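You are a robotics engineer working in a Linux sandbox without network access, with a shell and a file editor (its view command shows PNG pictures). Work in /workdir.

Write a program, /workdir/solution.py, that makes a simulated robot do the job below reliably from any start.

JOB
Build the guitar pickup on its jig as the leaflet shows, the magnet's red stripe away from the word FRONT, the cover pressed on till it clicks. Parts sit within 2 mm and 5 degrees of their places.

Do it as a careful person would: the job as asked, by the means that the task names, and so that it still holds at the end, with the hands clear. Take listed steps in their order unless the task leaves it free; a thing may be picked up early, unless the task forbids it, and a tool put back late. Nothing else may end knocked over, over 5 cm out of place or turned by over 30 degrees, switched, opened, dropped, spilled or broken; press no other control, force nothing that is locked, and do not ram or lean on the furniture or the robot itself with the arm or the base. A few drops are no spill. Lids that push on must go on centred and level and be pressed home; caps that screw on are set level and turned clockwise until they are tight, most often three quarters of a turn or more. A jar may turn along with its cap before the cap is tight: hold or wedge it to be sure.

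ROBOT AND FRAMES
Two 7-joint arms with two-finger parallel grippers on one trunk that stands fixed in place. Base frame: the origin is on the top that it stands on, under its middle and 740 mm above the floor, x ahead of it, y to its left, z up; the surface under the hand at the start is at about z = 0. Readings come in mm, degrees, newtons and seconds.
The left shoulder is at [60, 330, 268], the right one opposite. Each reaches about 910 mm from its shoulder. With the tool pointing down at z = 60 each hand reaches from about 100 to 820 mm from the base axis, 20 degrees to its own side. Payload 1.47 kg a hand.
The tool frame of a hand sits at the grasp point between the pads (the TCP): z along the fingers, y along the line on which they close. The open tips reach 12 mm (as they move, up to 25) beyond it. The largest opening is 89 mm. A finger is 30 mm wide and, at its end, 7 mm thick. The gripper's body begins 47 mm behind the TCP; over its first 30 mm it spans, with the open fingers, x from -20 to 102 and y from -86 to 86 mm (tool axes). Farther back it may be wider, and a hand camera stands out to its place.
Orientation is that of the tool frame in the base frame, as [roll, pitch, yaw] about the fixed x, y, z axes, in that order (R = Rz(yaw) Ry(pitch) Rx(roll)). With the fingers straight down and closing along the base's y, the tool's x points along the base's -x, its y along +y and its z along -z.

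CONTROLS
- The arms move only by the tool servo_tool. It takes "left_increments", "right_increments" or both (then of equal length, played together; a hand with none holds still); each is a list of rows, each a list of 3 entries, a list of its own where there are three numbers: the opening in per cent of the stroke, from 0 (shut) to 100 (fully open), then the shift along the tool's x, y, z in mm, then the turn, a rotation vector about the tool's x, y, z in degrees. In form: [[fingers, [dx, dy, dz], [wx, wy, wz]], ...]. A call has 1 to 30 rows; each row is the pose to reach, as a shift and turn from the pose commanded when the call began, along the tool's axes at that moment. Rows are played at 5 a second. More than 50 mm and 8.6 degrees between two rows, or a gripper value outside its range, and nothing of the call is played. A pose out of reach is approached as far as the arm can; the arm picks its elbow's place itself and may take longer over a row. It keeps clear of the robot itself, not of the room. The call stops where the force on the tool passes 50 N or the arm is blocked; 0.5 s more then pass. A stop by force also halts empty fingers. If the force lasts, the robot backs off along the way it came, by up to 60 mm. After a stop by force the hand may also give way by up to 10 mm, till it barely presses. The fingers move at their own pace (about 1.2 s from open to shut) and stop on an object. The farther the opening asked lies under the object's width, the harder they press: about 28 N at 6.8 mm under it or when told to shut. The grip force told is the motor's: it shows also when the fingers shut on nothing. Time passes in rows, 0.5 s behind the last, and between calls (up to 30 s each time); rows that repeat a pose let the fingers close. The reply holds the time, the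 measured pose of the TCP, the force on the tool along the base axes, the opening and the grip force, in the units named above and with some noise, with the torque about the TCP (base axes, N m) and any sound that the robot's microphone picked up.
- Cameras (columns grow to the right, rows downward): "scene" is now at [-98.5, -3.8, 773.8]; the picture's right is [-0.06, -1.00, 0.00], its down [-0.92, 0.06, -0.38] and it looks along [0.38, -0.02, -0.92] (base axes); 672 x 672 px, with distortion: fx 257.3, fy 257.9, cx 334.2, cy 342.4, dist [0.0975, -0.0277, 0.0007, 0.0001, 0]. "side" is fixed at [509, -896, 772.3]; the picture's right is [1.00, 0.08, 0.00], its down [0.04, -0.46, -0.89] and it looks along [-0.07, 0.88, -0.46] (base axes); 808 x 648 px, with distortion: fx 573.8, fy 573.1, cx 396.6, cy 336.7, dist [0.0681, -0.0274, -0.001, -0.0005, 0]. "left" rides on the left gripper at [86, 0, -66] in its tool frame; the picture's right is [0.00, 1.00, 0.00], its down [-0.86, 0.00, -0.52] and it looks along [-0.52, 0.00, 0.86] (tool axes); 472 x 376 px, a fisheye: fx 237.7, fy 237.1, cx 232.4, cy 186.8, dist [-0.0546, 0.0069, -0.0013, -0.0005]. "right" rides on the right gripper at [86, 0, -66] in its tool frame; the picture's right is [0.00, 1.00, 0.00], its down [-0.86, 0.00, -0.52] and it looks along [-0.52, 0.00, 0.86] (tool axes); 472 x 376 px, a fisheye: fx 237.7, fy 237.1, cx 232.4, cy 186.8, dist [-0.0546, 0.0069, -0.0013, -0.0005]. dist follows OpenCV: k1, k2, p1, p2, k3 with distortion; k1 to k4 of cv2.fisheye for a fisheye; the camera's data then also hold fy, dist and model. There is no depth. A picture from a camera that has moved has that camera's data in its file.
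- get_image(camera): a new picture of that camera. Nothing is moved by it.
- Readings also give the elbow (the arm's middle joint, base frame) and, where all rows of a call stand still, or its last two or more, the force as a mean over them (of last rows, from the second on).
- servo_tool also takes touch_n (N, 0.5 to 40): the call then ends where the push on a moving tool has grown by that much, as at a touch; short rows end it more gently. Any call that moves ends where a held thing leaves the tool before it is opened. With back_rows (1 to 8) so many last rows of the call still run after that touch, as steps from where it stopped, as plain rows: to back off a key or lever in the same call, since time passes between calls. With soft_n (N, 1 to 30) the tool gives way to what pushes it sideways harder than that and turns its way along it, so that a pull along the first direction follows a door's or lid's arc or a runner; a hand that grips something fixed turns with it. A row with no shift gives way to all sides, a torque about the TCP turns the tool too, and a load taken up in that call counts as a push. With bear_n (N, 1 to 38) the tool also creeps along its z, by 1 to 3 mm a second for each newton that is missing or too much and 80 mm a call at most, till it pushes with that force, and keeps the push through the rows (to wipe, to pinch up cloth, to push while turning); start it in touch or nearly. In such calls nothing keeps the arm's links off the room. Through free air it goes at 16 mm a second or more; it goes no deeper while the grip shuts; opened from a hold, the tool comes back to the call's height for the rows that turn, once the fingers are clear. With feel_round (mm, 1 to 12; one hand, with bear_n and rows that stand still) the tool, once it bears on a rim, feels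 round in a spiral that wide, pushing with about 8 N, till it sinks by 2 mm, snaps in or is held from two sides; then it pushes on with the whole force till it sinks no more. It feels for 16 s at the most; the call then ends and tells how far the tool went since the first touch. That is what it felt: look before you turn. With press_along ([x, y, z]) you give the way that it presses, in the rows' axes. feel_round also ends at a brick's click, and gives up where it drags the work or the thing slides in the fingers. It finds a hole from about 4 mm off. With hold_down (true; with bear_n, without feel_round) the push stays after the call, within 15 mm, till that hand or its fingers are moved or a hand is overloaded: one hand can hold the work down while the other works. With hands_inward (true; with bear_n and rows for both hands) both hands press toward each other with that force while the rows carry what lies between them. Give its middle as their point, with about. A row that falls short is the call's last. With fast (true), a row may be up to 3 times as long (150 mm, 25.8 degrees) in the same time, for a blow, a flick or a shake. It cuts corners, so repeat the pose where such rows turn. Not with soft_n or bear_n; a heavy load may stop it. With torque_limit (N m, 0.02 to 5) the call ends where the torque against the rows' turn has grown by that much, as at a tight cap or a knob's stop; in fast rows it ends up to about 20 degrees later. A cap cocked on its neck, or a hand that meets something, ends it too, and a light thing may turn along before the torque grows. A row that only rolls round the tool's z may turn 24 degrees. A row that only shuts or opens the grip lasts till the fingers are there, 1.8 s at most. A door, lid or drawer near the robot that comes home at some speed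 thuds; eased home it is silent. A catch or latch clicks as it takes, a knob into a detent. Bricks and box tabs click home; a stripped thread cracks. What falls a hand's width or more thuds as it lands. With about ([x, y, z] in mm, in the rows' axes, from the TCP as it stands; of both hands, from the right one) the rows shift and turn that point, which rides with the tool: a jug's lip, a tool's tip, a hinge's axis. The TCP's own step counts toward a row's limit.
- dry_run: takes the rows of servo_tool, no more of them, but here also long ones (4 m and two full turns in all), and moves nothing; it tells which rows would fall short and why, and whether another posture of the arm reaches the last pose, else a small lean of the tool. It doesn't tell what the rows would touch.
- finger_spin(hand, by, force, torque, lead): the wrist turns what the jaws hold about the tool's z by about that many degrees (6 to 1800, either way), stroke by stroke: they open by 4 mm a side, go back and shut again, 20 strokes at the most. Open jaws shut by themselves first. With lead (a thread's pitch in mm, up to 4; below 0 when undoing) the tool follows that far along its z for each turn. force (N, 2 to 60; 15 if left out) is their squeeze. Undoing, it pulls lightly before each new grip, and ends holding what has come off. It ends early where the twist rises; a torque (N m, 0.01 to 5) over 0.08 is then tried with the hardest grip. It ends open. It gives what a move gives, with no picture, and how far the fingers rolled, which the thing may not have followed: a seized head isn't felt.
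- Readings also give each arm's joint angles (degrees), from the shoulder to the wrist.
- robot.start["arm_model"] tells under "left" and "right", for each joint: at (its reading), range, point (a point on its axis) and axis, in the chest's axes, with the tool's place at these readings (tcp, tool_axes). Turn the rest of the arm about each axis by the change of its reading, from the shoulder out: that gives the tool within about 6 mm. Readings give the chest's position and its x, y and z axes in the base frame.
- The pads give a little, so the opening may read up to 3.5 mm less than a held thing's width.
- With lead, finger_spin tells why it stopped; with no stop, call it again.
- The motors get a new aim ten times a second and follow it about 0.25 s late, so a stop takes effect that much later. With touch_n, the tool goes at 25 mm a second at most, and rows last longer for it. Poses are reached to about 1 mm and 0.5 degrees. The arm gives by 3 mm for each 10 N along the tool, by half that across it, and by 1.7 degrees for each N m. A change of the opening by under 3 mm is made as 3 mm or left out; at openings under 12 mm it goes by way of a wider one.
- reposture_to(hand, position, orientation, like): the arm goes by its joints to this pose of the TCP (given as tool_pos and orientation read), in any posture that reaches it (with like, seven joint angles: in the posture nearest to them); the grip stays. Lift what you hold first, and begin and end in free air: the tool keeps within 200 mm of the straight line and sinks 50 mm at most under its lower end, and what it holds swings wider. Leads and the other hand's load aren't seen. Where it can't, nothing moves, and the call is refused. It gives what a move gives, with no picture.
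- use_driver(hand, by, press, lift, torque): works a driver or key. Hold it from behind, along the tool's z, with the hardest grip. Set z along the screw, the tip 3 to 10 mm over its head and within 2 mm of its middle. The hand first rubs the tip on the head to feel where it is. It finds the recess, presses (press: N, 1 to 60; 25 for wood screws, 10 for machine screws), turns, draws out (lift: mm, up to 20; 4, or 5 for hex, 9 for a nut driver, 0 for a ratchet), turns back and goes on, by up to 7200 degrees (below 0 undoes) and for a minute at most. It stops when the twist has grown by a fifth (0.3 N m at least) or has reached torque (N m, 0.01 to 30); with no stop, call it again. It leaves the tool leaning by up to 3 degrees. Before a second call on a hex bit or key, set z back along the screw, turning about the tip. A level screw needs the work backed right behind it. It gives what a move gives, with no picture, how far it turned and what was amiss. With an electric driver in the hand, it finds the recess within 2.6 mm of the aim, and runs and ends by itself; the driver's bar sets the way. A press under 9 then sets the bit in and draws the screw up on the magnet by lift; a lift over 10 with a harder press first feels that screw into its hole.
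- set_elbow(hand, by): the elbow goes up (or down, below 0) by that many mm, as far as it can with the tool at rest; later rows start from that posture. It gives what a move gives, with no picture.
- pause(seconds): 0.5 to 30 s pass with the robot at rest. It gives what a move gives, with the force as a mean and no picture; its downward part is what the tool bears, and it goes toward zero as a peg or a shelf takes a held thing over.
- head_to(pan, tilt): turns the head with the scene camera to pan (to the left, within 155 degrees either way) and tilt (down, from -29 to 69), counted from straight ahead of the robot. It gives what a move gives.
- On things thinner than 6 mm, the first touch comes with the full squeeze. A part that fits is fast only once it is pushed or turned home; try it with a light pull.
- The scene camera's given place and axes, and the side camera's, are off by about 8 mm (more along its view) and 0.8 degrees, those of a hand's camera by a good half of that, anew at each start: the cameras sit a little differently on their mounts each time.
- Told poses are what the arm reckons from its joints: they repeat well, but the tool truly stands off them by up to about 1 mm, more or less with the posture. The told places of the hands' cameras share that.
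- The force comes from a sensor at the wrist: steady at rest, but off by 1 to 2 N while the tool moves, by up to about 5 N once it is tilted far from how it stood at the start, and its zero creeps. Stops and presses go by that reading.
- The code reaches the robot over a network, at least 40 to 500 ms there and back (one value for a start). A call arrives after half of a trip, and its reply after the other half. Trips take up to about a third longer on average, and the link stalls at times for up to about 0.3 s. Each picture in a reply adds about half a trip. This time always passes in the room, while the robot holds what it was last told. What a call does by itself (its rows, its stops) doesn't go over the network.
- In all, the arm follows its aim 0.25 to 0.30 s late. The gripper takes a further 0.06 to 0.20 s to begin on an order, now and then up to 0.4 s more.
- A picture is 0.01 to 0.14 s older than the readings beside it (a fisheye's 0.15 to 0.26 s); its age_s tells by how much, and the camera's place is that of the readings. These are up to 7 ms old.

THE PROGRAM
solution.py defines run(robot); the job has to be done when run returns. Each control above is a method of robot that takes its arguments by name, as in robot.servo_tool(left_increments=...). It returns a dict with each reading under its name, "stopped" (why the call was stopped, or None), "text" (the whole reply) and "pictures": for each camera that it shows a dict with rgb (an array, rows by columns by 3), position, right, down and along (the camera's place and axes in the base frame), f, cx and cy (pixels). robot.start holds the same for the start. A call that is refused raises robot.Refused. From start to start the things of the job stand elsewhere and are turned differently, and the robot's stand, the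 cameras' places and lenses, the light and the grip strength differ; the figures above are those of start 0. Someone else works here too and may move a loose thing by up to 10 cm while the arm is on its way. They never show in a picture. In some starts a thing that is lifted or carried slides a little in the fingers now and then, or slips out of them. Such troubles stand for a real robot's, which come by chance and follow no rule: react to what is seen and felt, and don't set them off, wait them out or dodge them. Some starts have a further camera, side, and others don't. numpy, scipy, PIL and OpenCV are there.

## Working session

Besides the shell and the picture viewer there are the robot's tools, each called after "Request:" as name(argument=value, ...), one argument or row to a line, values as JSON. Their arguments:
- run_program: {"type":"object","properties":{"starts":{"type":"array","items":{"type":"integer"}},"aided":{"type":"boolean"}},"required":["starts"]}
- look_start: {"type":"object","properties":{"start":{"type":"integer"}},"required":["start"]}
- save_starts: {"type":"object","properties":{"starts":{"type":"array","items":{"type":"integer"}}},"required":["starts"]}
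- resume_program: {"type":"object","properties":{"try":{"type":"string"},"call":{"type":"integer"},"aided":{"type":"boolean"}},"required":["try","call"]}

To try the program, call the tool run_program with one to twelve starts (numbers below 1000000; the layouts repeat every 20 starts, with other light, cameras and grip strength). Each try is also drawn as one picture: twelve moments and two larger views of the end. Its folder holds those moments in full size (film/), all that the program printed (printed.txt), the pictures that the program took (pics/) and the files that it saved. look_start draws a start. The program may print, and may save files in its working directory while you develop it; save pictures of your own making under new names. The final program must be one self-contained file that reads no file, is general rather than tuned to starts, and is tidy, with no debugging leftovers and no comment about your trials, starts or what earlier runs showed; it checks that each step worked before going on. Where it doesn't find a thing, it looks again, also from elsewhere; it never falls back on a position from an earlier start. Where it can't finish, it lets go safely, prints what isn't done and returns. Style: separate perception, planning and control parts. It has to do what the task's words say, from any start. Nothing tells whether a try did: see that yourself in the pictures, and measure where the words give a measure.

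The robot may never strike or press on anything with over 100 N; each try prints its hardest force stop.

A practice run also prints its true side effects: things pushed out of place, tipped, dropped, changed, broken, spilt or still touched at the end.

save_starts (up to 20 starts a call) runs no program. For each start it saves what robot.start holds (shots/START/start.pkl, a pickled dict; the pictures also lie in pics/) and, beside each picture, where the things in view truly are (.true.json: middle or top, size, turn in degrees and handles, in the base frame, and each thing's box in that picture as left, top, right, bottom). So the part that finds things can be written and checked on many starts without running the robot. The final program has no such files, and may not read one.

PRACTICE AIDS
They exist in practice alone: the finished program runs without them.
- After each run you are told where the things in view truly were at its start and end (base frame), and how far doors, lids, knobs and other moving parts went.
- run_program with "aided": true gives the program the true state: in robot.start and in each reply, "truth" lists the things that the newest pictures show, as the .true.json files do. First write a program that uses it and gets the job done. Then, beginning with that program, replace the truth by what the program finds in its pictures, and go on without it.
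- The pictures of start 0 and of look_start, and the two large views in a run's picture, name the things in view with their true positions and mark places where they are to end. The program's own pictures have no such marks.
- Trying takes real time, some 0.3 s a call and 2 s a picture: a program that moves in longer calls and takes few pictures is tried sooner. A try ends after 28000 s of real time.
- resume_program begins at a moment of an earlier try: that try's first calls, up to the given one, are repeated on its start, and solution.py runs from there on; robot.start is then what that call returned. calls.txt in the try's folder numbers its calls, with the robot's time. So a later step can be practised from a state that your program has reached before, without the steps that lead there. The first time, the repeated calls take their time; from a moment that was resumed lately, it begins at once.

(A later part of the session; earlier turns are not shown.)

```bash
cd /workdir/dev && sed -n 850,1368p ../solution.py
```

```text
class Scene:
    """What is known of where the things are."""

    def __init__(self):
        self.jig = self.board = None
        self.room, self.loose, self.fitted = [], {}, {}
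        self.refuted = {part: [] for part in PARTS}
        self.order = [MAGNET, COVER, CREAM, BASEPLATE, BLACK]

    def lost(self):
        """The parts whose places are not known, in the order in which to look for them."""
        return [part for part in self.order if part not in self.loose and part not in self.fitted]

    def doubt(self, part):
        """Forgets the loose parts, as this one may have been taken for another; it is now the first to look for."""
        self.loose, self.refuted = {}, {other: [] for other in PARTS}
        self.order.sort(key=lambda other: other is not part)

    def pose(self, part):
        return self.jig @ self.fitted[part] if part in self.fitted else self.loose[part]

    def middle(self, part):
        return apply(self.pose(part), part.shape.middle)

    def seat(self, part):
        return self.jig @ part.seat if part is BASEPLATE else self.pose(BASEPLATE) @ part.seat

    def things(self, but=None):
        parts = [part for part in (*self.fitted, *self.loose) if part is not but]
        return [(JIG, self.jig), *self.room, *((part.shape, self.pose(part)) for part in parts)]

    def supports(self, but=None):
        fitted = [(part.shape, self.pose(part)) for part in self.fitted if part is not but]
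        return [(BOARD, self.board), (JIG, self.jig), *fitted]

    def search(self, part, views):
        return Search(part.shape, views, self.supports(part), self.things(part))

    def shows(self, part, pose, view):
        return agreement(part.shape, pose, view, self.things(part))

    def sight_room(self, views):
        self.board = find_board(views, self.jig)
        leaflet = find_leaflet(views, self.board)
        self.room = [leaflet] if leaflet else self.room

    def spots(self, part, views, near):
        """The places at which the part may lie, the likeliest first."""
        grid = level_grid(np.arange(40.0, 560, 3), np.arange(-360.0, 360, 3), 0)
        grid[..., 2] = floor_under(grid, self.supports(part)) + 6
        chance = evidence(part.shape, views, grid, self.things())
        if near is not None:
            chance *= 0.05 + np.exp(-(norm((grid - near)[..., :2], axis=2) / 110) ** 2)
        for place in self.refuted[part]:
            chance[norm((grid - place)[..., :2], axis=2) < 25] *= 0.3
        for _ in range(5):
            spot = grid.reshape(-1, 3)[chance.argmax()]
            chance[norm((grid - spot)[..., :2], axis=2) < 35] = -1
            yield spot

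    def twin_tints(self, part, pose, views):
        """How well the colours at a bobbin's pose would suit the other bobbin."""
        if part not in TWINS:
            return 0.0
        return np.mean([colouring(view, TWINS[part].shape, pose, pose[None], self.things(part)) for view in views])

    def credible(self, part, pose, views):
        """Whether it is the part that shows at this pose, and not a shadow or the side of another part."""
        middle, others = apply(pose, part.shape.middle), self.things(part)
        if any(other.shape.holds(apply(inv(at), middle), 1) for other, at in self.loose.items() if other is not part):
            return False
        if part is MAGNET:
            if ends_show(part.shape, pose, views, others) < (0.42 if stripe_shows(pose, views) else 0.58):
                return False
        tints = [colouring(view, part.shape, pose, pose[None], others) for view in views]
        return np.max(tints) > 0.14 and self.twin_tints(part, pose, views) < np.mean(tints) + 0.07

    def seek(self, part, views, near=None):
        """Looks for a loose part all over the views, and tells whether it was found."""
        self.loose.pop(part, None)
        best = -math.inf
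        for spot in list(self.spots(part, views, near)):
            patch = spot + np.c_[rectangle(30, 30), np.zeros(4)]
            nearest = sorted(views, key=lambda view: norm(view.camera[:3, 3] - spot) / (0.05 + view.sees(patch).mean()))
            merit, pose = self.search(part, nearest[:3]).around(spot, 20)
            merit -= 0.06 * sum(norm(apply(pose, part.shape.middle) - place) < 25 for place in self.refuted[part])
            rank = merit - 0.3 * self.twin_tints(part, pose, nearest[:3])
            if merit > 0.25 and rank > best and self.credible(part, pose, nearest[:3]):
                best, self.loose[part] = rank, pose
            if best > 0.42:
                break
        return part in self.loose

    def measure(self, part, views):
        """Measures a loose part in close views, and tells whether it lies about where it was expected."""
        search = self.search(part, views)
        pose = max(search.around(self.middle(part), 12), search.climb(self.loose[part]), key=first)[1]
        if part is MAGNET or part in TWINS:
            pose = (stripe_up if part is MAGNET else poles_up)(pose, views)
        merit, pose = search.settle(pose)
        edges = [self.shows(part, pose, view) for view in views]
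        if merit < 0.28 or np.mean(edges) < 0.56 or min(edges) < 0.3 or not self.credible(part, pose, views):
            self.refuted[part].append(self.middle(part))
            return False
        self.loose[part] = pose
        return True

    def confirm(self, part, view):
        """Corrects a loose part's place on its support from one more view, and tells whether it is still there."""
        if len(view.outline(part.shape, self.loose[part], self.things(part))[0]) < 25:
            return True
        pose = refine(part.shape, self.loose[part], [view], LEVEL, (5, 4, 3, 2, 1.5), self.things(part), twist())
        if self.shows(part, pose, view) < 0.4 or gap(pose, self.loose[part])[0] > 4:
            return False
        self.loose[part] = pose
        return True

    def sight_jig(self, views, others=()):
        """Measures the jig anew, as it stands loose on the board; tells whether it was recognised."""
        others = [*self.things()[1:], *others]
        edges, pose = fit_jig(self.jig, views, others, (4, 3, 2, 1.5))
        if edges < 0.76:
            starts = [self.jig @ twist(x, y) for x, y in itertools.product((-20, -7, 7, 20), (-15, 0, 15))]
            starts += [at @ twist(rz=180 * (gap(at, self.jig)[1] > 90)) for view in views for at in blue_blocks(view)]
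            moved = max((fit_jig(start, views, others, (14, 11, 8, 6, 4, 3, 2, 1.5)) for start in starts), key=first)
            if moved[0] > max(edges + 0.08, 0.7):
                edges, pose = moved
        if edges > 0.45:
            self.jig = pose
        return edges > 0.45

    def missing(self, view):
        """The loose parts that ought to show in the view but do not."""
        gone = []
        for part, pose in self.loose.items():
            box = apply(pose, corners(part.shape.bounds))
            if view.sees(box, self.things(part)).all() and norm(view.camera[:3, 3] - pose[:3, 3]) < 300:
                nearby = refine(part.shape, pose, [view], [2, 2, 0.5, 2, 2, 3], (3, 2, 2), self.things(part))
                if likeness(view, part.shape, nearby, nearby[None], 0, self.things(part))[0] < 0.15:
                    gone.append(part)
        return gone

    def on_jig(self, part):
        return part in self.loose and norm((self.middle(part) - self.jig[:3, 3])[:2]) < 70

    def gone(self, part, views):
        """Whether a fitted part ought to show in some close views but does not."""
        shape, pose, others = part.shape, self.pose(part), self.things(part)
        if all(len(view.outline(shape, pose, others)[0]) <= 0.6 * len(view.outline(shape, pose)[0]) for view in views):
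            return False
        pose = refine(shape, pose, views, [1, 1, 1, 3, 1, 1], (2, 2, 1.5), others)
        return max(self.shows(part, pose, view) for view in views) < 0.58

    def audit(self, views):
        """Counts a fitted part that is gone as loose again, and those after it too; tells whether all was in place."""
        lost = list(itertools.dropwhile(lambda part: not self.gone(part, views), self.fitted))
        for part in lost:
            self.loosen(part)
        return not lost

    def loosen(self, part):
        self.loose[part] = self.pose(part)
        self.fitted.pop(part, None)

    def near_seat(self, part):
        gaps = [gap(self.loose[part], self.seat(part) @ twist(rz=turn)) for turn in part.turns]
        return any(shift < 5 and turn < 12 for shift, turn in gaps)

    def offset(self, part, views):
        """How a part lies off its seat (shift and turn) in close views, or None if it does not show there."""
        self.loosen(part)
        self.sight_jig(views, [(part.shape, self.seat(part))])
        seat, others = self.seat(part), self.things(part)
        pose = refine(part.shape, seat, views, [2, 2, 2, 3, 3, 3], (4, 3, 2, 2, 1.5), others)
        tints = np.mean([colouring(view, part.shape, pose, pose[None], others) for view in views])
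        edges = np.mean([self.shows(part, pose, view) for view in views])
        if edges < 0.55 or tints < 0.08 or part is MAGNET and not stripe_shows(pose, views):
            return None
        return untwist(inv(seat) @ pose)

    def note_fitted(self, part, views):
        pose = refine(part.shape, self.seat(part), views, LEVEL, (3, 2, 2, 1.5), self.things(part))
        self.fitted[part] = inv(self.jig) @ pose
        del self.loose[part]


class Load:
    """A part between the fingers, and its pose in the tool frame as the hand's camera follows it."""

    SIDEWAYS = (2, 1, 0.01, 0.2, 0.5, 3)
    ANY_WAY = (1, 1, 2, 1, 2, 3)

    def __init__(self, part, pose, view):
        self.part, self.pose = part, inv(view.tool) @ pose
        self.pose = self.fit(view, self.SIDEWAYS, (4, 3, 2, 1.5))[1]
        self.unbound = self.fit(view, self.ANY_WAY, (2, 2, 1.5))[1]

    def fit(self, view, spread, reaches, start=None):
        start = view.tool @ (self.pose if start is None else start)
        pose = refine(self.part.shape, start, [view], spread, reaches, axes=view.tool)
        return agreement(self.part.shape, pose, view), inv(view.tool) @ pose

    def follow(self, view):
        """Notes how the part has slid since the last view; tells whether it was recognised."""
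        edges, pose = self.fit(view, self.SIDEWAYS, (3, 2, 1.5))
        shift, turn = gap(pose, self.pose)
        if edges > 0.45 and shift < 0.6 and turn < 1.2:
            return True
        starts = [twist(x, 0, z) @ self.unbound @ twist(0, 0, 0, *self.pose[1, :3] * pitch)
                  for x, z, pitch in itertools.product((-3, 0, 3), (0, 3, 6), (-8, 0, 8))]
        fits = [self.fit(view, self.ANY_WAY, (4, 3, 2, 2, 1.5), start) for start in starts]
        edges, unbound = max(fits, key=lambda fit: fit[0] - 0.015 * self.oddness(fit[1]))
        self.pose, self.unbound = unbound @ inv(self.unbound) @ self.pose, unbound
        return edges > 0.45

    def oddness(self, pose):
        """How unlikely a slide to this pose is: small ones, and those out of the fingers, are the likelier."""
        ahead, _, out = apply(pose, self.part.shape.middle) - apply(self.unbound, self.part.shape.middle)
        return abs(ahead) + max(-out, 0.4 * out) + 0.4 * gap(pose, self.unbound)[1]

    @property
    def box(self):
        points = apply(self.pose, corners(self.part.shape.bounds))
        return np.array([[points.min(0), points.max(0)]])


# ======================================================================================== planning

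AWKWARD = 500.0
NO_PROGRESS = 1500.0
ROOMY, TIGHT = 0.8, -0.8


class Obstacles:
    """The things of a scene as boxes that a hand has to keep clear of, each with its own margin."""

    STANDING = slice(2, None)

    def __init__(self, scene, but=None):
        bodies = [(twist(), TABLE, 0), (scene.board, BOARD.boxes, 0), (twist(), MAST, 8), (scene.jig, JIG.boxes, 0.3)]
        bodies += [(pose, shape.boxes, 0) for shape, pose in scene.room]
        for part in (*scene.fitted, *scene.loose):
            if part is not but:
                boxes = part.shape.boxes if part is BASEPLATE and scene.on_jig(but) else part.shape.bounds[None]
                bodies.append((scene.pose(part), boxes, 0.3))
        entries = [(inv(pose @ twist(*(low + high) / 2)), (high - low) / 2, margin)
                   for pose, boxes, margin in bodies for low, high in boxes]
        self.into, self.half, self.margin = map(np.array, zip(*entries))

    def clearances(self, poses, boxes):
        """How far the boxes that ride on each pose stay outside each obstacle's margin (separating axes)."""
        relative = self.into @ np.asarray(poses)[:, None]
        turn, shift = relative[..., :3, :3], relative[..., None, :3, 3]
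        moving = turn.swapaxes(-1, -2)
        fixed = np.broadcast_to(np.eye(3), turn.shape)
        axes = np.concatenate([fixed, moving, *(np.cross(unit, moving) for unit in np.eye(3))], -2)
        length = norm(axes, axis=-1, keepdims=True)
        axes = np.where(length > 1e-4, axes / np.maximum(length, 1e-4), UP).swapaxes(-1, -2)
        apart = abs((boxes.mean(1) @ moving + shift) @ axes)
        apart -= (boxes[:, 1] - boxes[:, 0]) / 2 @ abs(moving @ axes) + self.half[:, None] @ abs(axes)
        return apart.max(-1).min(-1) - self.margin

    def clearance(self, poses, boxes, among=slice(None)):
        return self.clearances(poses, boxes)[:, among].min()


class Arm:
    """Describes tool poses by position, lean and yaw, with the yaw counted the way the wrist can turn."""

    TURN_LIMIT = 160.0

    def __init__(self, shoulder):
        self.shoulder = np.array(shoulder[:2], float)

    def azimuth(self, position):
        return math.degrees(math.atan2(*(position[:2] - self.shoulder)[::-1]))

    def coordinates(self, pose):
        axis = pose[:3, 2]
        lean = np.array([axis[1], -axis[0]]) / np.sinc(math.acos(np.clip(-axis[2], -1, 1)) / math.pi)
        yaw = heading(twist(0, 0, 0, *-np.degrees(lean)) @ pose)
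        azimuth = self.azimuth(pose[:3, 3])
        return np.r_[pose[:3, 3], np.degrees(lean), azimuth + wrap(yaw - azimuth)]

    @staticmethod
    def pose(coordinates):
        return twist(*coordinates[:5]) @ pointing_down(0, 0, 0, coordinates[5])

    def turn(self, pose):
        return self.coordinates(pose)[5] - self.azimuth(pose[:3, 3])

    def strain(self, pose):
        """How hard a pose is for the arm, by its nearness to the wrist's stops, the stands and a stretched wrist."""
        wrist, lean, turn = pose[:2, 3] - 200 * pose[:2, 2], 180 - tilt(pose), abs(self.turn(pose))
        own, other = norm(wrist - self.shoulder), norm(wrist - self.shoulder * [1, -1])
        if min(own, other) < 150 or own > 760 or lean > 62 or turn > self.TURN_LIMIT:
            return math.inf
        outward = pose[:2, 3] - self.shoulder
        pointing_out = math.degrees(math.atan2(pose[:2, 2] @ outward / norm(outward), -pose[2, 2]))
        awkward = own < 185 or turn > 148 or pointing_out > 0.04 * norm(outward) - 5
        cramped = max(0, 280 - own) + max(0, 230 - other) + max(0, turn - 115) + lean
        return 0.5 * cramped + 0.2 * max(0, own - 560) + AWKWARD * awkward

    def between(self, start, end, step, swing):
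        """Poses from start (left out) to end, both given as coordinates, at most step and swing apart."""
        change = end - start
        count = math.ceil(max(norm(change[:3]) / step, (norm(change[3:5]) + abs(change[5])) / swing, 1))
        return [self.pose(start + change * k / count) for k in range(1, count + 1)]

    def detours(self, start, end, height, hub):
        """Ways at a height that turn the tool as they go, first, last, over the hub, or via an easy pose there."""
        here, there = (np.r_[source[:2], height, source[3:]] for source in (start, end))
        over = [np.r_[hub[:2], height, source[3:]] for source in (start, end)]
        easy = np.r_[hub[:2], max(height, 150), 0, 0, self.azimuth(hub)]
        for middle in ([], [np.r_[here[:3], end[3:]]], [np.r_[there[:3], start[3:]]], over, [easy]):
            yield [start, here, *middle, there, end]

    def routes(self, start, end, boxes, obstacles, hub, margin):
        """Clear ways from one pose to another, as lists of coordinates: the straight one and the lowest detours."""
        needed = np.minimum(margin, obstacles.clearances([start, end], boxes).min(0) - 0.5)
        start, end, offered = self.coordinates(start), self.coordinates(end), set()

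        def clear(way):
            legs = (self.between(*leg, 8, 5) for leg in zip(way, way[1:]))
            return all((obstacles.clearances(poses, boxes) >= needed).all() for poses in legs)

        if clear([start, end]):
            yield [start, end]
        for rise in (0, 8, 16, 24, 35, 50, 80, 130):
            for kind, way in enumerate(self.detours(start, end, max(start[2], end[2]) + rise, hub)):
                turns = [abs(stop[5] - self.azimuth(stop)) for stop in way]
                if kind not in offered and max(turns) <= max(self.TURN_LIMIT, turns[0]) and clear(way):
                    offered.add(kind)
                    yield way


@dataclass(order=True)
class Option:
    """Something a hand could do: the poses that it would pass, with its fingers this far open at the first."""
    cost: float
    poses: list = field(compare=False)
    opening: float = field(compare=False)
    move: object = field(compare=False, default=None)

    def resembles(self, other, ends=(0, -1)):
        return all((abs(self.poses[end] - other.poses[end]) < (0.1, 0.1, 0.1, 18)).all() for end in ends)


# Where a point lies for a look at it: how far towards the camera's side of the TCP, and how far below.
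CLOSE = ((-10, 55), (-10, 80), (60, 70), (-70, 85), (60, 110), (-110, 110))
WIDE = ((0, 175), (70, 185), (-70, 175))


def outlooks(arm, here, point, stances, obstacles, taken):
    """Poses from which the camera sees a point from another side than in the views taken."""
    boxes, options = np.vstack([hand_boxes(opening) for opening in (20, 55, FULL_OPENING)]), []
    for (rank, (ahead, below)), turn in itertools.product(enumerate(stances), range(-135, 136, 15)):
        pose = pointing_down(*point[:2], point[2] + below, arm.azimuth(point) + turn) @ twist(-ahead)
        ray = apply(pose, CAMERA) - point
        apart = min([angle_between(ray, view.camera[:3, 3] - point) for view in taken] + [45])
        cost = arm.strain(pose) + 15 * rank + 4 * (45 - apart) + 0.1 * abs(arm.turn(pose) - arm.turn(here))
        if cost < AWKWARD and apart > 15 and obstacles.clearance([pose], boxes) > 5:
            options.append(Option(cost, [pose], FULL_OPENING))
    return options


def touches(arm, spot, opening):
    """Ways to set the finger tips down on a spot, with the pads along its x axis."""
    poses = [spot @ pointing_down(0, 0, tip_reach(opening), yaw) for yaw in (0, 180)]
    options = [Option(arm.strain(pose), [twist(z=15) @ pose, pose], opening) for pose in poses]
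    return [option for option in options if option.cost < AWKWARD]


@dataclass
class Move:
    """Takes a part with the tool at a pose in the part's frame, and puts it at the target."""
    part: Part
    tool: np.ndarray
    width: float
    opening: float
    target: np.ndarray = None
    fits: bool = False

    def approach(self, pose):
        """The tool's pose with its tips just clear of the part that lies at the given pose."""
        nearest = apply(inv(self.tool), corners(self.part.shape.bounds))[:, 2].min()
        return pose @ self.tool @ twist(z=nearest - tip_reach(self.opening) - 10)

    def snags(self):
        """Whether the fingers would meet another bit of the part before they come to the pinch."""
        x, y, z = apply(inv(self.tool), self.part.shape.points).T
        return ((abs(x) < 15.5) & (abs(y) > self.width / 2 + 1.5) & (z < tip_reach(self.width) + 0.5)).any()

    def room(self, pose, obstacles):
        """The hand's clearance on its way in to the part at this pose, and while it closes."""
        way = [pose @ self.tool @ twist(z=-back) for back in (0, 12, 25, 40)]
        closed = obstacles.clearance(way[:1], hand_boxes(self.width))
        return closed if closed < TIGHT else min(closed, obstacles.clearance(way, hand_boxes(self.opening)))

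    def can_lay(self, obstacles):
        target = twist(z=1) @ self.target
        free = obstacles.clearance([target], self.part.shape.bounds[None], Obstacles.STANDING) > 0.4
        return free and self.room(target, obstacles) > ROOMY

    def option(self, cost, pose):
        grasp, place, lift = pose @ self.tool, self.target @ self.tool, twist(z=30)
        return Option(cost, [self.approach(pose), grasp, lift @ grasp, lift @ place, place], self.opening, self)


def grasps(arm, part, pose, grips, leans, obstacles):
    """The moves, as yet without a target, with which the arm can take a part, and their costs."""
    for (rank, grip), flip, lean in itertools.product(enumerate(grips), (0, 180), leans):
        central = pose @ grip.tool(flip, 0, 0, lean)
        if abs(central[2, 1]) > 0.7 or arm.strain(central) == math.inf:
            continue
        for (shallow, depth), shift in itertools.product(enumerate(grip.depths), grip.shifts):
            for play in (8, 5):
                move = Move(part, grip.tool(flip, depth, shift, lean), grip.width, min(grip.width + play, FULL_OPENING))
                room = TIGHT if move.snags() else move.room(pose, obstacles)
                if room > (ROOMY if play > 5 else TIGHT):
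                    cost = 15 * min(rank, 2) + abs(grip.place) + abs(shift) + 6 * shallow + 3 * (8 - play)
                    cost += 8 * max(0, 2 - room) + AWKWARD * (room < ROOMY)
                    yield cost + arm.strain(pose @ move.tool), move
                    break


def fittings(arm, scene, part):
    """Moves that take a part straight to its seat."""
    pose, options = scene.loose[part], []
    for cost, move in grasps(arm, part, pose, part.fitting_grips, [0], Obstacles(scene, part)):
        for turn in part.turns:
            target = scene.seat(part) @ twist(rz=turn)
            over_black = part is CREAM and (inv(scene.jig) @ target @ move.tool)[1, 3] < PIN_Y
            if not over_black:
                fitting = replace(move, target=target, fits=True)
                options.append(fitting.option(cost + arm.strain(target @ move.tool), pose))
    return [option for option in options if option.cost < AWKWARD]


def effort(arm, scene, part):
    return min((option.cost for option in fittings(arm, scene, part)), default=AWKWARD)


def free_places(scene, part, obstacles):
    """Level poses on the board with room for a part, and their costs.

    A magnet that lies upside down is best put on its rest: only there can the fingers lean enough to turn it over.
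    """
    radius, spots = norm(part.shape.bounds[1, :2]), []
    box = np.array([[(-radius, -radius, 0), (radius, radius, 5)]])
    for x, y in itertools.product(np.linspace(-1, 1, 17) * (200 - radius), np.linspace(-1, 1, 8) * (100 - radius)):
        spot = scene.board @ twist(x, y, BOARD_TOP)
        room, way = obstacles.clearance([spot], box, Obstacles.STANDING), norm(spot[:2, 3] - scene.middle(part)[:2])
        if room > -6 and way > 25:
            spots.append((0.1 * way + 3 * max(0, 20 - room) + 0.5 * max(0, 190 - spot[0, 3]), spot))
    places = [(cost + 0.2 * abs(wrap(2 * yaw)), spot @ twist(rz=yaw))
              for cost, spot in sorted(spots, key=first)[:6] for yaw in range(0, 360, 30)]
    if part is MAGNET and tilt(scene.loose[part]) > 125:
        places += [(-80, scene.board @ MAGNET_REST @ twist(rz=yaw)) for yaw in (0, 180)]
    return places


def next_rolls(shape, pose):
    """The rolls at which a part may be let go to end up a face nearer to upright, and their costs."""
    _, width, height = np.ptp(shape.bounds, axis=0)
    topple, side = math.degrees(math.atan2(height, width)), math.copysign(1, roll(pose))
    if abs(roll(pose)) < 50:
        return [(0, 0)]
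    if abs(roll(pose)) < 125:
        return [(0, 0), (15, 15 * side), (30, 25 * side), (45, 40 * side), (NO_PROGRESS, 90 * side)]
    sideways = ((0, 90), (30, 90 + 0.63 * topple), (150, 90 + 0.85 * topple))
    return [(cost, sign * turn) for cost, turn in sideways for sign in SIGNS] + [(NO_PROGRESS, 180)]


def edge_grips(shape, pose):
    """Grips with level jaws on the outermost edges of a part that lies rolled between two of its faces."""
    if abs(wrap(4 * roll(pose)) / 4) < 3:
        return []
    points = apply(twist(rx=roll(pose)), shape.points)
    right, left = points[points[:, 1].argmin()], points[points[:, 1].argmax()]
    sense = twist(rx=-roll(pose)) @ twist(0, (right[1] + left[1]) / 2, min(right[2], left[2]))
    places = shape.bounds[1, 0] * np.array([0, -0.35, 0.35, -0.65, 0.65, -0.9, 0.9])
    return Grip(sense, left[1] - right[1], 0, (2, 0.7, -1)).at(*places)


def layings(arm, scene, part):
    """Moves that lay a part down on a free spot, as nearly upright as one grip can turn it."""
    pose, obstacles, options = scene.loose[part], Obstacles(scene, part), []
    grips = part.fitting_grips + part.other_grips + edge_grips(part.shape, pose)
    taken = sorted(grasps(arm, part, pose, grips, range(-180, 180, 10), obstacles), key=first)
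    places = free_places(scene, part, obstacles)
    for roll_cost, new_roll in [*next_rolls(part.shape, pose), (NO_PROGRESS, roll(pose))]:
        lying, kinds = twist(rx=new_roll) @ twist(*-part.shape.middle), set()
        lying[2, 3] -= apply(lying, part.shape.points)[:, 2].min()
        for cost, move in taken:
            tool = lying @ move.tool
            lowest = apply(tool, corners(hand_boxes(move.opening)))[:, 2].min()
            high_enough = [entry for entry in places if entry[1][2, 3] + lowest > BOARD_TOP]
            kind = (move.width, len(high_enough), round(tool[0, 3] / 25), *tool[:3, :3].round(2).flat)
            if tilt(tool) < 118 or abs(tool[2, 1]) > 0.1 or kind in kinds:
                continue
            kinds.add(kind)
            ends = sorted(((extra + arm.strain(place @ tool), replace(move, target=place @ lying))
                           for extra, place in high_enough), key=first)
            clear = (entry for entry in ends if entry[0] < math.inf and entry[1].can_lay(obstacles))
            options += [laying.option(roll_cost + cost + extra, pose) for extra, laying in itertools.islice(clear, 5)]
    return [option for option in options if option.cost < math.inf]


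def next_aim(misses):
    """The likeliest offset (along the tool's x and y) of a part's guides, given the offsets at which it missed them."""
    steps = np.arange(-3, 3.1, 0.25)
    offsets = np.stack(np.meshgrid(steps, steps, indexing="ij"), -1)
    belief = np.exp(-0.5 * ((offsets / (1.0, 0.55)) ** 2).sum(2))
    for miss in misses:
        belief *= 1 - 0.97 * np.exp(-(norm(offsets - miss, axis=2) / 0.9) ** 4)
    return offsets.reshape(-1, 2)[cv2.GaussianBlur(belief, None, 2).argmax()]
```

```bash
cd /workdir/dev && sed -n 1368,1880p ../solution.py
```

```text
# ======================================================================================== control

class Hand:
    """One arm with its gripper and camera. Its poses are in the frame that the calibration makes common."""

    ELBOW_UP = [-20, -45, 0, 145, 0, 80, -110]

    def __init__(self, robot, side):
        self.robot, self.side, self.state = robot, side, robot.start
        self.model = robot.start["arm_model"][side]
        self.arm = Arm(self.model["point"][0])
        self.outward = 1 if side == "left" else -1
        self.home = pointing_down(300, 420 * self.outward, 280, -90 * self.outward)
        self.eye = Eye(inv(self.told) @ camera_pose(robot.start["pictures"][side]))
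        self.asked, self.load, self.heard = FULL_OPENING, None, ""

    def read(self, name):
        return self.state[f"{self.side}_{name}"]

    @property
    def told(self):
        rotation = Rotation.from_euler("xyz", self.read("orientation"), degrees=True)
        return frame(rotation.as_matrix(), self.read("tool_pos"))

    @property
    def pose(self):
        return self.eye.shift @ self.told

    @property
    def opening(self):
        return self.read("gripper_width")

    @property
    def force(self):
        return np.array(self.read("force"))

    @property
    def at_home(self):
        return gap(self.pose, self.home)[0] < 20

    @property
    def tangled(self):
        """Whether the arm has wound itself up to the end of a joint other than the wrist's roll."""
        (low, high), angles = np.transpose(self.model["range"]), np.array(self.read("joint angles"))
        return np.minimum(angles - low, high - angles)[:6].min() < 4

    def holds(self, width):
        return abs(self.opening - width) < 3.5 and self.read("gripper_force") > 5

    def rows(self, poses):
        """The poses as the robot takes them; the rotation vectors run on past half a turn."""
        here, percent = inv(self.pose), float(np.clip(100 * self.asked / FULL_OPENING, 0, 100))
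        rows, last = [], np.zeros(3)
        for pose in poses:
            shift, turn = np.split(untwist(here @ pose), 2)
            last = min(turn, turn * (1 - 360 / max(norm(turn), 1e-9)), key=lambda either: norm(either - last))
            rows.append([percent, shift.tolist(), last.tolist()])
        return {f"{self.side}_increments": rows}

    def play(self, poses, **options):
        """Plays the poses as one call and tells why it stopped, if it did."""
        try:
            self.state = self.robot.servo_tool(**self.rows(poses), **options)
        except self.robot.Refused as refusal:
            raise Trouble(f"the {self.side} arm refused a move: {refusal}") from refusal
        self.heard += str(self.state.get("heard", ""))
        return self.state["stopped"]

    def can_follow(self, way, then=()):
        """Asks the robot whether the arm gets along a way, and then on through some poses."""
        way = way + [self.arm.coordinates(pose) for pose in then]
        poses = [pose for leg in zip(way, way[1:]) for pose in self.arm.between(*leg, 200, 50)]
        try:
            return "short" not in self.robot.dry_run(**self.rows(poses[:30]))["text"]
        except self.robot.Refused:
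            return False

    def follow(self, way, step=35):
        for start, end in zip(way, way[1:]):
            poses = self.arm.between(start, end, step, 7.5) if norm(end - start) > 1 else []
            for begin in range(0, len(poses), 18):
                chunk = poses[begin:begin + 18]
                stopped = self.play(chunk + chunk[-1:])
                if stopped or gap(self.pose, chunk[-1])[0] > 8:
                    raise Trouble(f"the {self.side} hand did not get through ({stopped})")

    def line(self, goal, step=8.0, **options):
        """Moves straight to a pose nearby, and tells why it stopped, if it did."""
        start = self.pose
        change = untwist(inv(start) @ goal)
        count = math.ceil(min(max(norm(change[:3]) / step, norm(change[3:]) / 6, 1), 29))
        return self.play([start @ twist(*change * min(k / count, 1)) for k in range(1, count + 2)], **options)

    def unwind(self):
        """Lifts the hand a little and rolls the wrist away from the stop that it is nearer to."""
        sense = np.dot(self.model["axis"][6], self.model["tool_axes"][2])
        self.line(twist(-20, 0, 20) @ self.pose @ twist(rz=-math.copysign(70, sense * self.read("joint angles")[6])))

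    def untangle(self):
        """Lifts the empty hand and has the robot take it home in the plain posture, with the elbow up."""
        self.line(twist(z=max(0, 180 - self.pose[2, 3])) @ self.pose, 15)
        try:
            if self.pose[2, 3] > 150:
                self.state = self.robot.reposture_to(hand=self.side, position=self.home[:3, 3].tolist(),
                                                     orientation=[180, 0, heading(self.home)], like=self.ELBOW_UP)
        except self.robot.Refused as refusal:
            print(f"The {self.side} arm keeps its posture: {refusal}")

    def grip(self, opening):
        if abs(opening - self.asked) > 0.5:
            self.asked = opening
            self.play([self.pose] * 5)

    def lower(self, goal, direction, limit=3.0):
        """Steps along the direction to the goal, correcting sideways; tells whether it was pushed back first."""
        rest = self.force
        for _ in range(40):
            here = self.pose
            miss = goal[:3, 3] - here[:3, 3]
            left = miss @ direction
            if left < 0.7:
                return False
            step = 0.45 * (miss - left * direction) + direction * left / max(1, round(left / 1.5 - 0.2))
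            turn = 0.45 * untwist(inv(here) @ goal)[3:]
            if self.play([twist(*step) @ here @ twist(0, 0, 0, *turn)]) or (rest - self.force) @ direction > limit:
                return True
        return True

    def look(self):
        picture = self.robot.get_image(camera=self.side)["pictures"][self.side]
        return View(picture, self.eye, self.told, self.opening)


class Builder:
    """Does the job, checking each step and trying again where one has not worked."""

    ATTEMPTS = 24

    def __init__(self, robot):
        self.hands = [Hand(robot, "right"), Hand(robot, "left")]
        self.lead = self.hands[0]
        self.scene, self.failed_grasps = Scene(), []
        self.disturbed = self.clicked = False

    # ---- getting about

    def way(self, hand, goal, opening, then=()):
        """A clear way to a pose that the arm can follow, and from which it can go on through some more; or None."""
        boxes, margin = hand_boxes(opening), 12
        if hand.load is not None:
            boxes, margin = np.vstack([boxes, hand.load.box]), 11
        routes = hand.arm.routes(hand.pose, goal, boxes, Obstacles(self.scene), self.scene.jig[:3, 3], margin)
        return next((way for way in routes if hand.can_follow(way, then)), None)

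    def travel(self, hand, goal, then=()):
        way = self.way(hand, goal, hand.opening, then)
        if way is None:
            raise Trouble(f"there is no clear way for the {hand.side} hand")
        hand.follow(way, 35 if hand.load is None else 15)

    def park(self, hand):
        if hand.tangled:
            hand.untangle()
        try:
            if not hand.at_home:
                self.travel(hand, hand.home)
        except Trouble:
            hand.untangle()
            if not hand.at_home:
                raise

    def make_room(self, hand):
        for other in self.hands:
            if other is not hand:
                self.park(other)

    def choose(self, hand, options):
        """The first of the options that the arm can carry out, and the way to its start; or None."""
        ways, failed = {}, []
        for option in options:
            if len(failed) < 150 and not any(map(option.resembles, failed)):
                start = option.poses[0].tobytes()
                if start not in ways:
                    opening = option.opening if option.opening < FULL_OPENING else hand.opening
                    ways[start] = self.way(hand, option.poses[0], opening, option.poses[1:3])
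                if ways[start] and (len(option.poses) <= 3 or hand.can_follow(ways[start], option.poses[1:])):
                    return option, ways[start]
                failed.append(option)
        return None

    def reach(self, offer):
        """Takes a hand to the start of the best option that it can carry out; returns both, or None."""
        batches = []
        for hand in self.hands:
            if hand.tangled:
                hand.untangle()
            options = offer(hand)
            for option in options:
                option.cost += 60 * sum(option.resembles(other, [1]) for other in self.failed_grasps if option.move)
            for _, batch in itertools.groupby(sorted(options), lambda option: option.cost // AWKWARD):
                batch = list(batch)
                batches.append((batch[0].cost + 45 * (hand is not self.lead), hand, batch))
        for _, hand, batch in sorted(batches, key=first):
            self.make_room(hand)
            chosen = self.choose(hand, batch)
            if chosen:
                option, way = chosen
                if option.opening < FULL_OPENING:
                    hand.grip(option.opening)
                hand.follow(way)
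                hand.grip(option.opening)
                self.lead = hand
                return hand, option
        return None

    def look_at(self, point, stances, count):
        """Pictures of a point from several sides."""
        views, obstacles = [], Obstacles(self.scene)

        def offer(hand):
            return outlooks(hand.arm, hand.pose, point, stances, obstacles, views)

        while len(views) < count and self.reach(offer):
            views.append(self.lead.look())
        return views

    # ---- getting to know the scene

    def find_jig(self):
        """Looks down with both hands, from one place after another, till the jig shows."""
        for hand in self.hands:
            hand.unwind()
        for x, y, z in ((220, 150, 230), (280, 130, 290), (200, 230, 290)):
            for hand in sorted(self.hands, key=lambda hand: hand.pose[1, 3] * hand.outward):
                goal = pointing_down(x, y * hand.outward, z, 180)
                hand.follow([hand.arm.coordinates(hand.pose), hand.arm.coordinates(goal)])
            views = [hand.look() for hand in self.hands]
            self.scene.jig = find_jig(views)
            if self.scene.jig is not None:
                return views
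        raise Trouble("the jig is not to be seen")

    def touch_jig(self, hand):
        """The height of the jig's foot as this arm tells it, from a touch on the pad."""
        tips, arm = tip_reach(20), hand.arm
        above = [self.scene.jig @ pointing_down(0, 0, JIG_PAD + tips + 12, yaw) for yaw in (90, -90)]
        self.travel(hand, min(above, key=lambda pose: arm.strain(pose) + abs(arm.turn(pose) - arm.turn(hand.pose))))
        hand.grip(20)
        start = hand.pose
        if not hand.line(twist(z=-18) @ start, 1.5, touch_n=3):
            raise Trouble("the jig's pad is not where it seems to be")
        height = hand.pose[2, 3] - tips - JIG_PAD
        hand.line(twist(z=10) @ start)
        hand.grip(FULL_OPENING)
        return height

    def calibrate(self, hand, overview):
        """Finds how the hand's camera sits and how the arm is off, from a round of pictures of the jig."""
        self.make_room(hand)
        jig, views = self.scene.jig.copy(), [overview]
        jig[2, 3] = self.touch_jig(hand)
        for turn, back, z in ((135, 10, 82), (90, 0, 190), (45, 10, 82), (-45, 10, 82), (-90, 0, 190), (-135, 10, 82)):
            yaw = hand.arm.azimuth(jig[:3, 3]) - turn * hand.outward
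            self.travel(hand, pointing_down(*jig[:2, 3], z, yaw) @ twist(back))
            views.append(hand.look())
        told = calibrate(jig, views)
        if told is None:
            raise Trouble(f"the {hand.side} camera's pictures do not agree")
        if hand is self.hands[0]:
            self.scene.jig = twist(*told[:2, 3], BOARD_TOP, rz=heading(told))
        hand.eye.shift = twist(*(self.scene.jig - told)[:3, 3])
        return [view for view in views if view.tool[2, 3] > 150]

    def survey(self):
        scene, overviews = self.scene, self.find_jig()
        for view in overviews:
            view.balance(board_grey(view, scene.jig))
        scene.sight_room(overviews)
        views = [view for hand, overview in zip(self.hands, overviews) for view in self.calibrate(hand, overview)]
        self.lead = self.hands[-1]
        scene.sight_room(views)
        for part in scene.lost():
            scene.seek(part, views)

    def find(self, part, near):
        """Looks for a part from higher up, first where it was last, then all round the jig."""
        views = self.look_at(near, WIDE, 2)
        places = [apply(self.scene.jig, np.array([x, y, 0])) for x, y in ((0, -90), (-150, 0), (0, 120), (150, 0))]
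        while not (views and self.scene.seek(part, views, near)):
            if not places:
                raise Unseen(part)
            views += self.look_at(places.pop(), WIDE, 2)

    def examine(self, part):
        """Measures a loose part from close by; it and its neighbours are looked for again if they have been moved."""
        scene = self.scene
        for lost in scene.lost():
            self.find(lost, scene.jig[:3, 3])
        for _ in range(4):
            point = scene.middle(part)
            self.lead = min(self.hands, key=lambda hand: effort(hand.arm, scene, part) + 10 * (hand is not self.lead))
            views = self.look_at(point, CLOSE, 2)
            if len(views) == 2 and scene.measure(part, views):
                for other in scene.missing(views[-1]):
                    if other is not part:
                        self.find(other, scene.middle(other))
                return
            self.find(part, point)
        raise Unseen(part)

    # ---- handling the parts

    def take(self, hand, move):
        """Grips the part that the hand stands over, and lifts it."""
        scene, part = self.scene, move.part
        if not scene.confirm(part, hand.look()):
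            raise Trouble(f"the {part.name} has been moved")
        pose = scene.loose[part]
        grasp = pose @ move.tool
        if hand.line(grasp @ twist(z=-5), 2.5, touch_n=6):
            raise Trouble(f"the fingers met something above the {part.name}")
        hand.lower(grasp, grasp[:3, 2])
        if gap(hand.pose, grasp)[0] > 2.2:
            raise Trouble(f"the fingers met something beside the {part.name}")
        hand.grip(max(move.width - 8, 0))
        if not hand.holds(move.width):
            raise Trouble(f"the fingers missed the {part.name}")
        hand.load = Load(part, scene.loose.pop(part), hand.look())
        lowest = apply(hand.pose, corners(hand.load.box))[:, 2].min()
        if hand.line(twist(z=max(38 - lowest, part.entry + 4)) @ hand.pose, 4):
            raise Trouble(f"the {part.name} did not come up")

    def lay(self, hand, target):
        goal = target @ inv(hand.load.pose)
        self.travel(hand, twist(z=25) @ goal, [goal])
        if not hand.line(twist(z=8) @ goal, 2.5, touch_n=5):
            hand.lower(twist(z=-4) @ goal, -UP, 2.0)

    def insert(self, hand, move):
        """Lowers the part over its guides; where it stands on them, lifts it and aims a little aside."""
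        scene, load, part = self.scene, hand.load, move.part
        turn, above = inv(scene.seat(part)) @ move.target, twist(z=part.entry + 10)
        self.travel(hand, above @ move.target @ inv(load.pose))
        misses = []
        while len(misses) < 7:
            view = hand.look()
            if not (hand.holds(move.width) and load.follow(view)):
                raise Trouble(f"the {part.name} has slipped")
            if not scene.sight_jig([view], [(part.shape, hand.pose @ load.pose)]):
                raise Trouble("the jig has been moved")
            target = scene.seat(part) @ turn
            centred = target @ inv(load.pose)
            goal = centred @ twist(*next_aim(misses))
            hand.line(twist(z=part.entry + 4) @ goal)
            hand.lower(twist(z=-2.5) @ goal, -UP)
            if (hand.pose @ load.pose - target)[2, 3] < part.slack:
                return
            misses.append((inv(centred) @ hand.pose)[:2, 3])
            hand.line(twist(z=(above @ goal - hand.pose)[2, 3]) @ hand.pose, 3)
        raise Trouble(f"the {part.name} does not go in")

    def release(self, hand, opening):
        """Opens the fingers and draws them back; what they held is then expected where it was let go."""
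        if hand.load is not None:
            self.scene.loose[hand.load.part], hand.load = hand.pose @ hand.load.pose, None
        hand.grip(opening)
        hand.line(hand.pose @ twist(z=-28), 6)

    def carry_out(self, hand, option):
        move, origin = option.move, self.scene.loose[option.move.part]
        try:
            self.take(hand, move)
            if move.fits:
                self.insert(hand, move)
            else:
                self.lay(hand, move.target)
        except Trouble:
            self.failed_grasps.append(option)
            if hand.load is not None and hand.holds(move.width):
                self.put_back(hand, origin)
            raise
        finally:
            self.release(hand, move.opening)

    def put_back(self, hand, origin):
        """Sets the load down where it came from or, failing that, straight below."""
        try:
            self.lay(hand, origin)
        except Trouble:
            hand.line(twist(z=-apply(hand.pose, corners(hand.load.box))[:, 2].min()) @ hand.pose, 3, touch_n=4)

    def start_laying(self, part):
        """Takes a hand to a part in order to lay it on a free spot; returns the hand and its option, or None."""
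        return self.reach(lambda hand: layings(hand.arm, self.scene, part))

    def start_move(self, part):
        """Takes a hand to the part: to fit it, else to lay it handier, else to take a neighbour out of its way."""
        scene, found = self.scene, None
        distance = {other: norm(scene.middle(other) - scene.middle(part)) for other in scene.loose if other is not part}
        in_the_way = sorted(filter(scene.on_jig, distance), key=lambda other: -scene.middle(other)[2])
        if not in_the_way:
            found = self.reach(lambda hand: fittings(hand.arm, scene, part)) or self.start_laying(part)
        for other in in_the_way or sorted((other for other in distance if distance[other] < 90), key=distance.get):
            if not found:
                self.examine(other)
                found = self.start_laying(other)
        if not found:
            raise Trouble(f"the {part.name} lies out of the hands' reach")
        return found

    def touch_down(self, spot, opening):
        """Sets the finger tips down on a spot, with the pads along its x axis; returns the hand and its aim."""
        found = self.reach(lambda hand: touches(hand.arm, spot, opening))
        if not found:
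            raise Trouble("the jig lies out of the hands' reach")
        hand, on = found[0], found[1].poses[-1]
        hand.line(twist(z=7) @ on)
        hand.lower(twist(z=-3) @ on, -UP, 2.0)
        return hand, on

    def check(self, part):
        """Looks whether the part sits in its place; if it does not, it counts as loose."""
        views = self.look_at(apply(self.scene.seat(part), part.shape.middle), CLOSE, 2)
        offset = self.scene.offset(part, views) if views else None
        if offset is not None and (abs(offset) < part.tolerance).all():
            self.scene.note_fitted(part, views)
        return part in self.scene.fitted

    def inspect(self):
        """After a mishap or work on the jig, looks where the jig stands and whether its parts are still in place."""
        scene = self.scene
        for stances in (CLOSE, WIDE, CLOSE):
            views = self.look_at(apply(scene.jig, JIG_PAD * UP), stances, 2)
            if views and scene.sight_jig(views) and stances is CLOSE:
                self.disturbed = False
                if not scene.audit(views):
                    raise Trouble("a part that was fitted is out of its place")
                return
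        raise Trouble("the jig is not to be seen")

    def press_cover(self):
        """Presses on the cover's long rims with the finger tips till it clicks."""
        hand, aim = self.touch_down(self.scene.pose(COVER) @ twist(z=COVER.shape.bounds[1, 2] + 1), 24)
        hand.heard = ""
        for force in (24, 31, 38):
            hand.play([twist(z=(hand.pose - aim)[2, 3]) @ aim] * 4, bear_n=force)
            self.clicked = "snap" in hand.heard
            if self.clicked:
                break
        hand.line(twist(z=30) @ hand.pose, 4)
        if not (self.check(COVER) and self.clicked):
            raise Trouble("the cover is not home")

    def advance(self, part):
        """Takes one step with a loose part: accepts it where it lies, fits it or lays it handier."""
        self.examine(part)
        if self.disturbed:
            self.inspect()
        if self.scene.near_seat(part) and self.check(part):
            return
        if self.clicked:
            raise Trouble(f"the cover has clicked, but the {part.name} does not show in its place")
        hand, option = self.start_move(part)
        self.disturbed = self.scene.on_jig(option.move.part)
        self.carry_out(hand, option)
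        if option.move.fits and not self.check(part):
            raise Trouble(f"the {part.name} does not sit right")

    def assemble(self):
        attempts = dict.fromkeys(PARTS, self.ATTEMPTS)
        while self.undone():
            part = next((part for part in PARTS if part not in self.scene.fitted), COVER)
            if attempts[part] <= 0:
                raise Trouble(f"the {part.name} could not be fitted")
            attempts[part] -= 1
            try:
                if part in self.scene.fitted:
                    self.press_cover()
                else:
                    self.advance(part)
            except Trouble as trouble:
                if isinstance(trouble, Unseen):
                    self.scene.doubt(trouble.part)
                    attempts[part] -= 3
                self.disturbed = True
                print(f"Trying again: {trouble}.")

    def undone(self):
        loose = [f"the {part.name} is not fitted" for part in PARTS if part not in self.scene.fitted]
        return loose + ["the cover is not pressed home"] * (not self.clicked)

    def withdraw(self):
        for hand in sorted(self.hands, key=lambda hand: hand is not self.lead):
            try:
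                self.park(hand)
            except Trouble as trouble:
                print(f"The {hand.side} hand stays where it is, as {trouble}.")

    def build(self):
        try:
            self.survey()
            self.assemble()
        except Trouble as trouble:
            print(f"Gave up, as {trouble}. Not done: {', '.join(self.undone())}.")
        else:
            print("The pickup is built, and its cover has clicked.")
        if self.scene.board is not None:
            self.withdraw()


def run(robot):
    Builder(robot).build()
```

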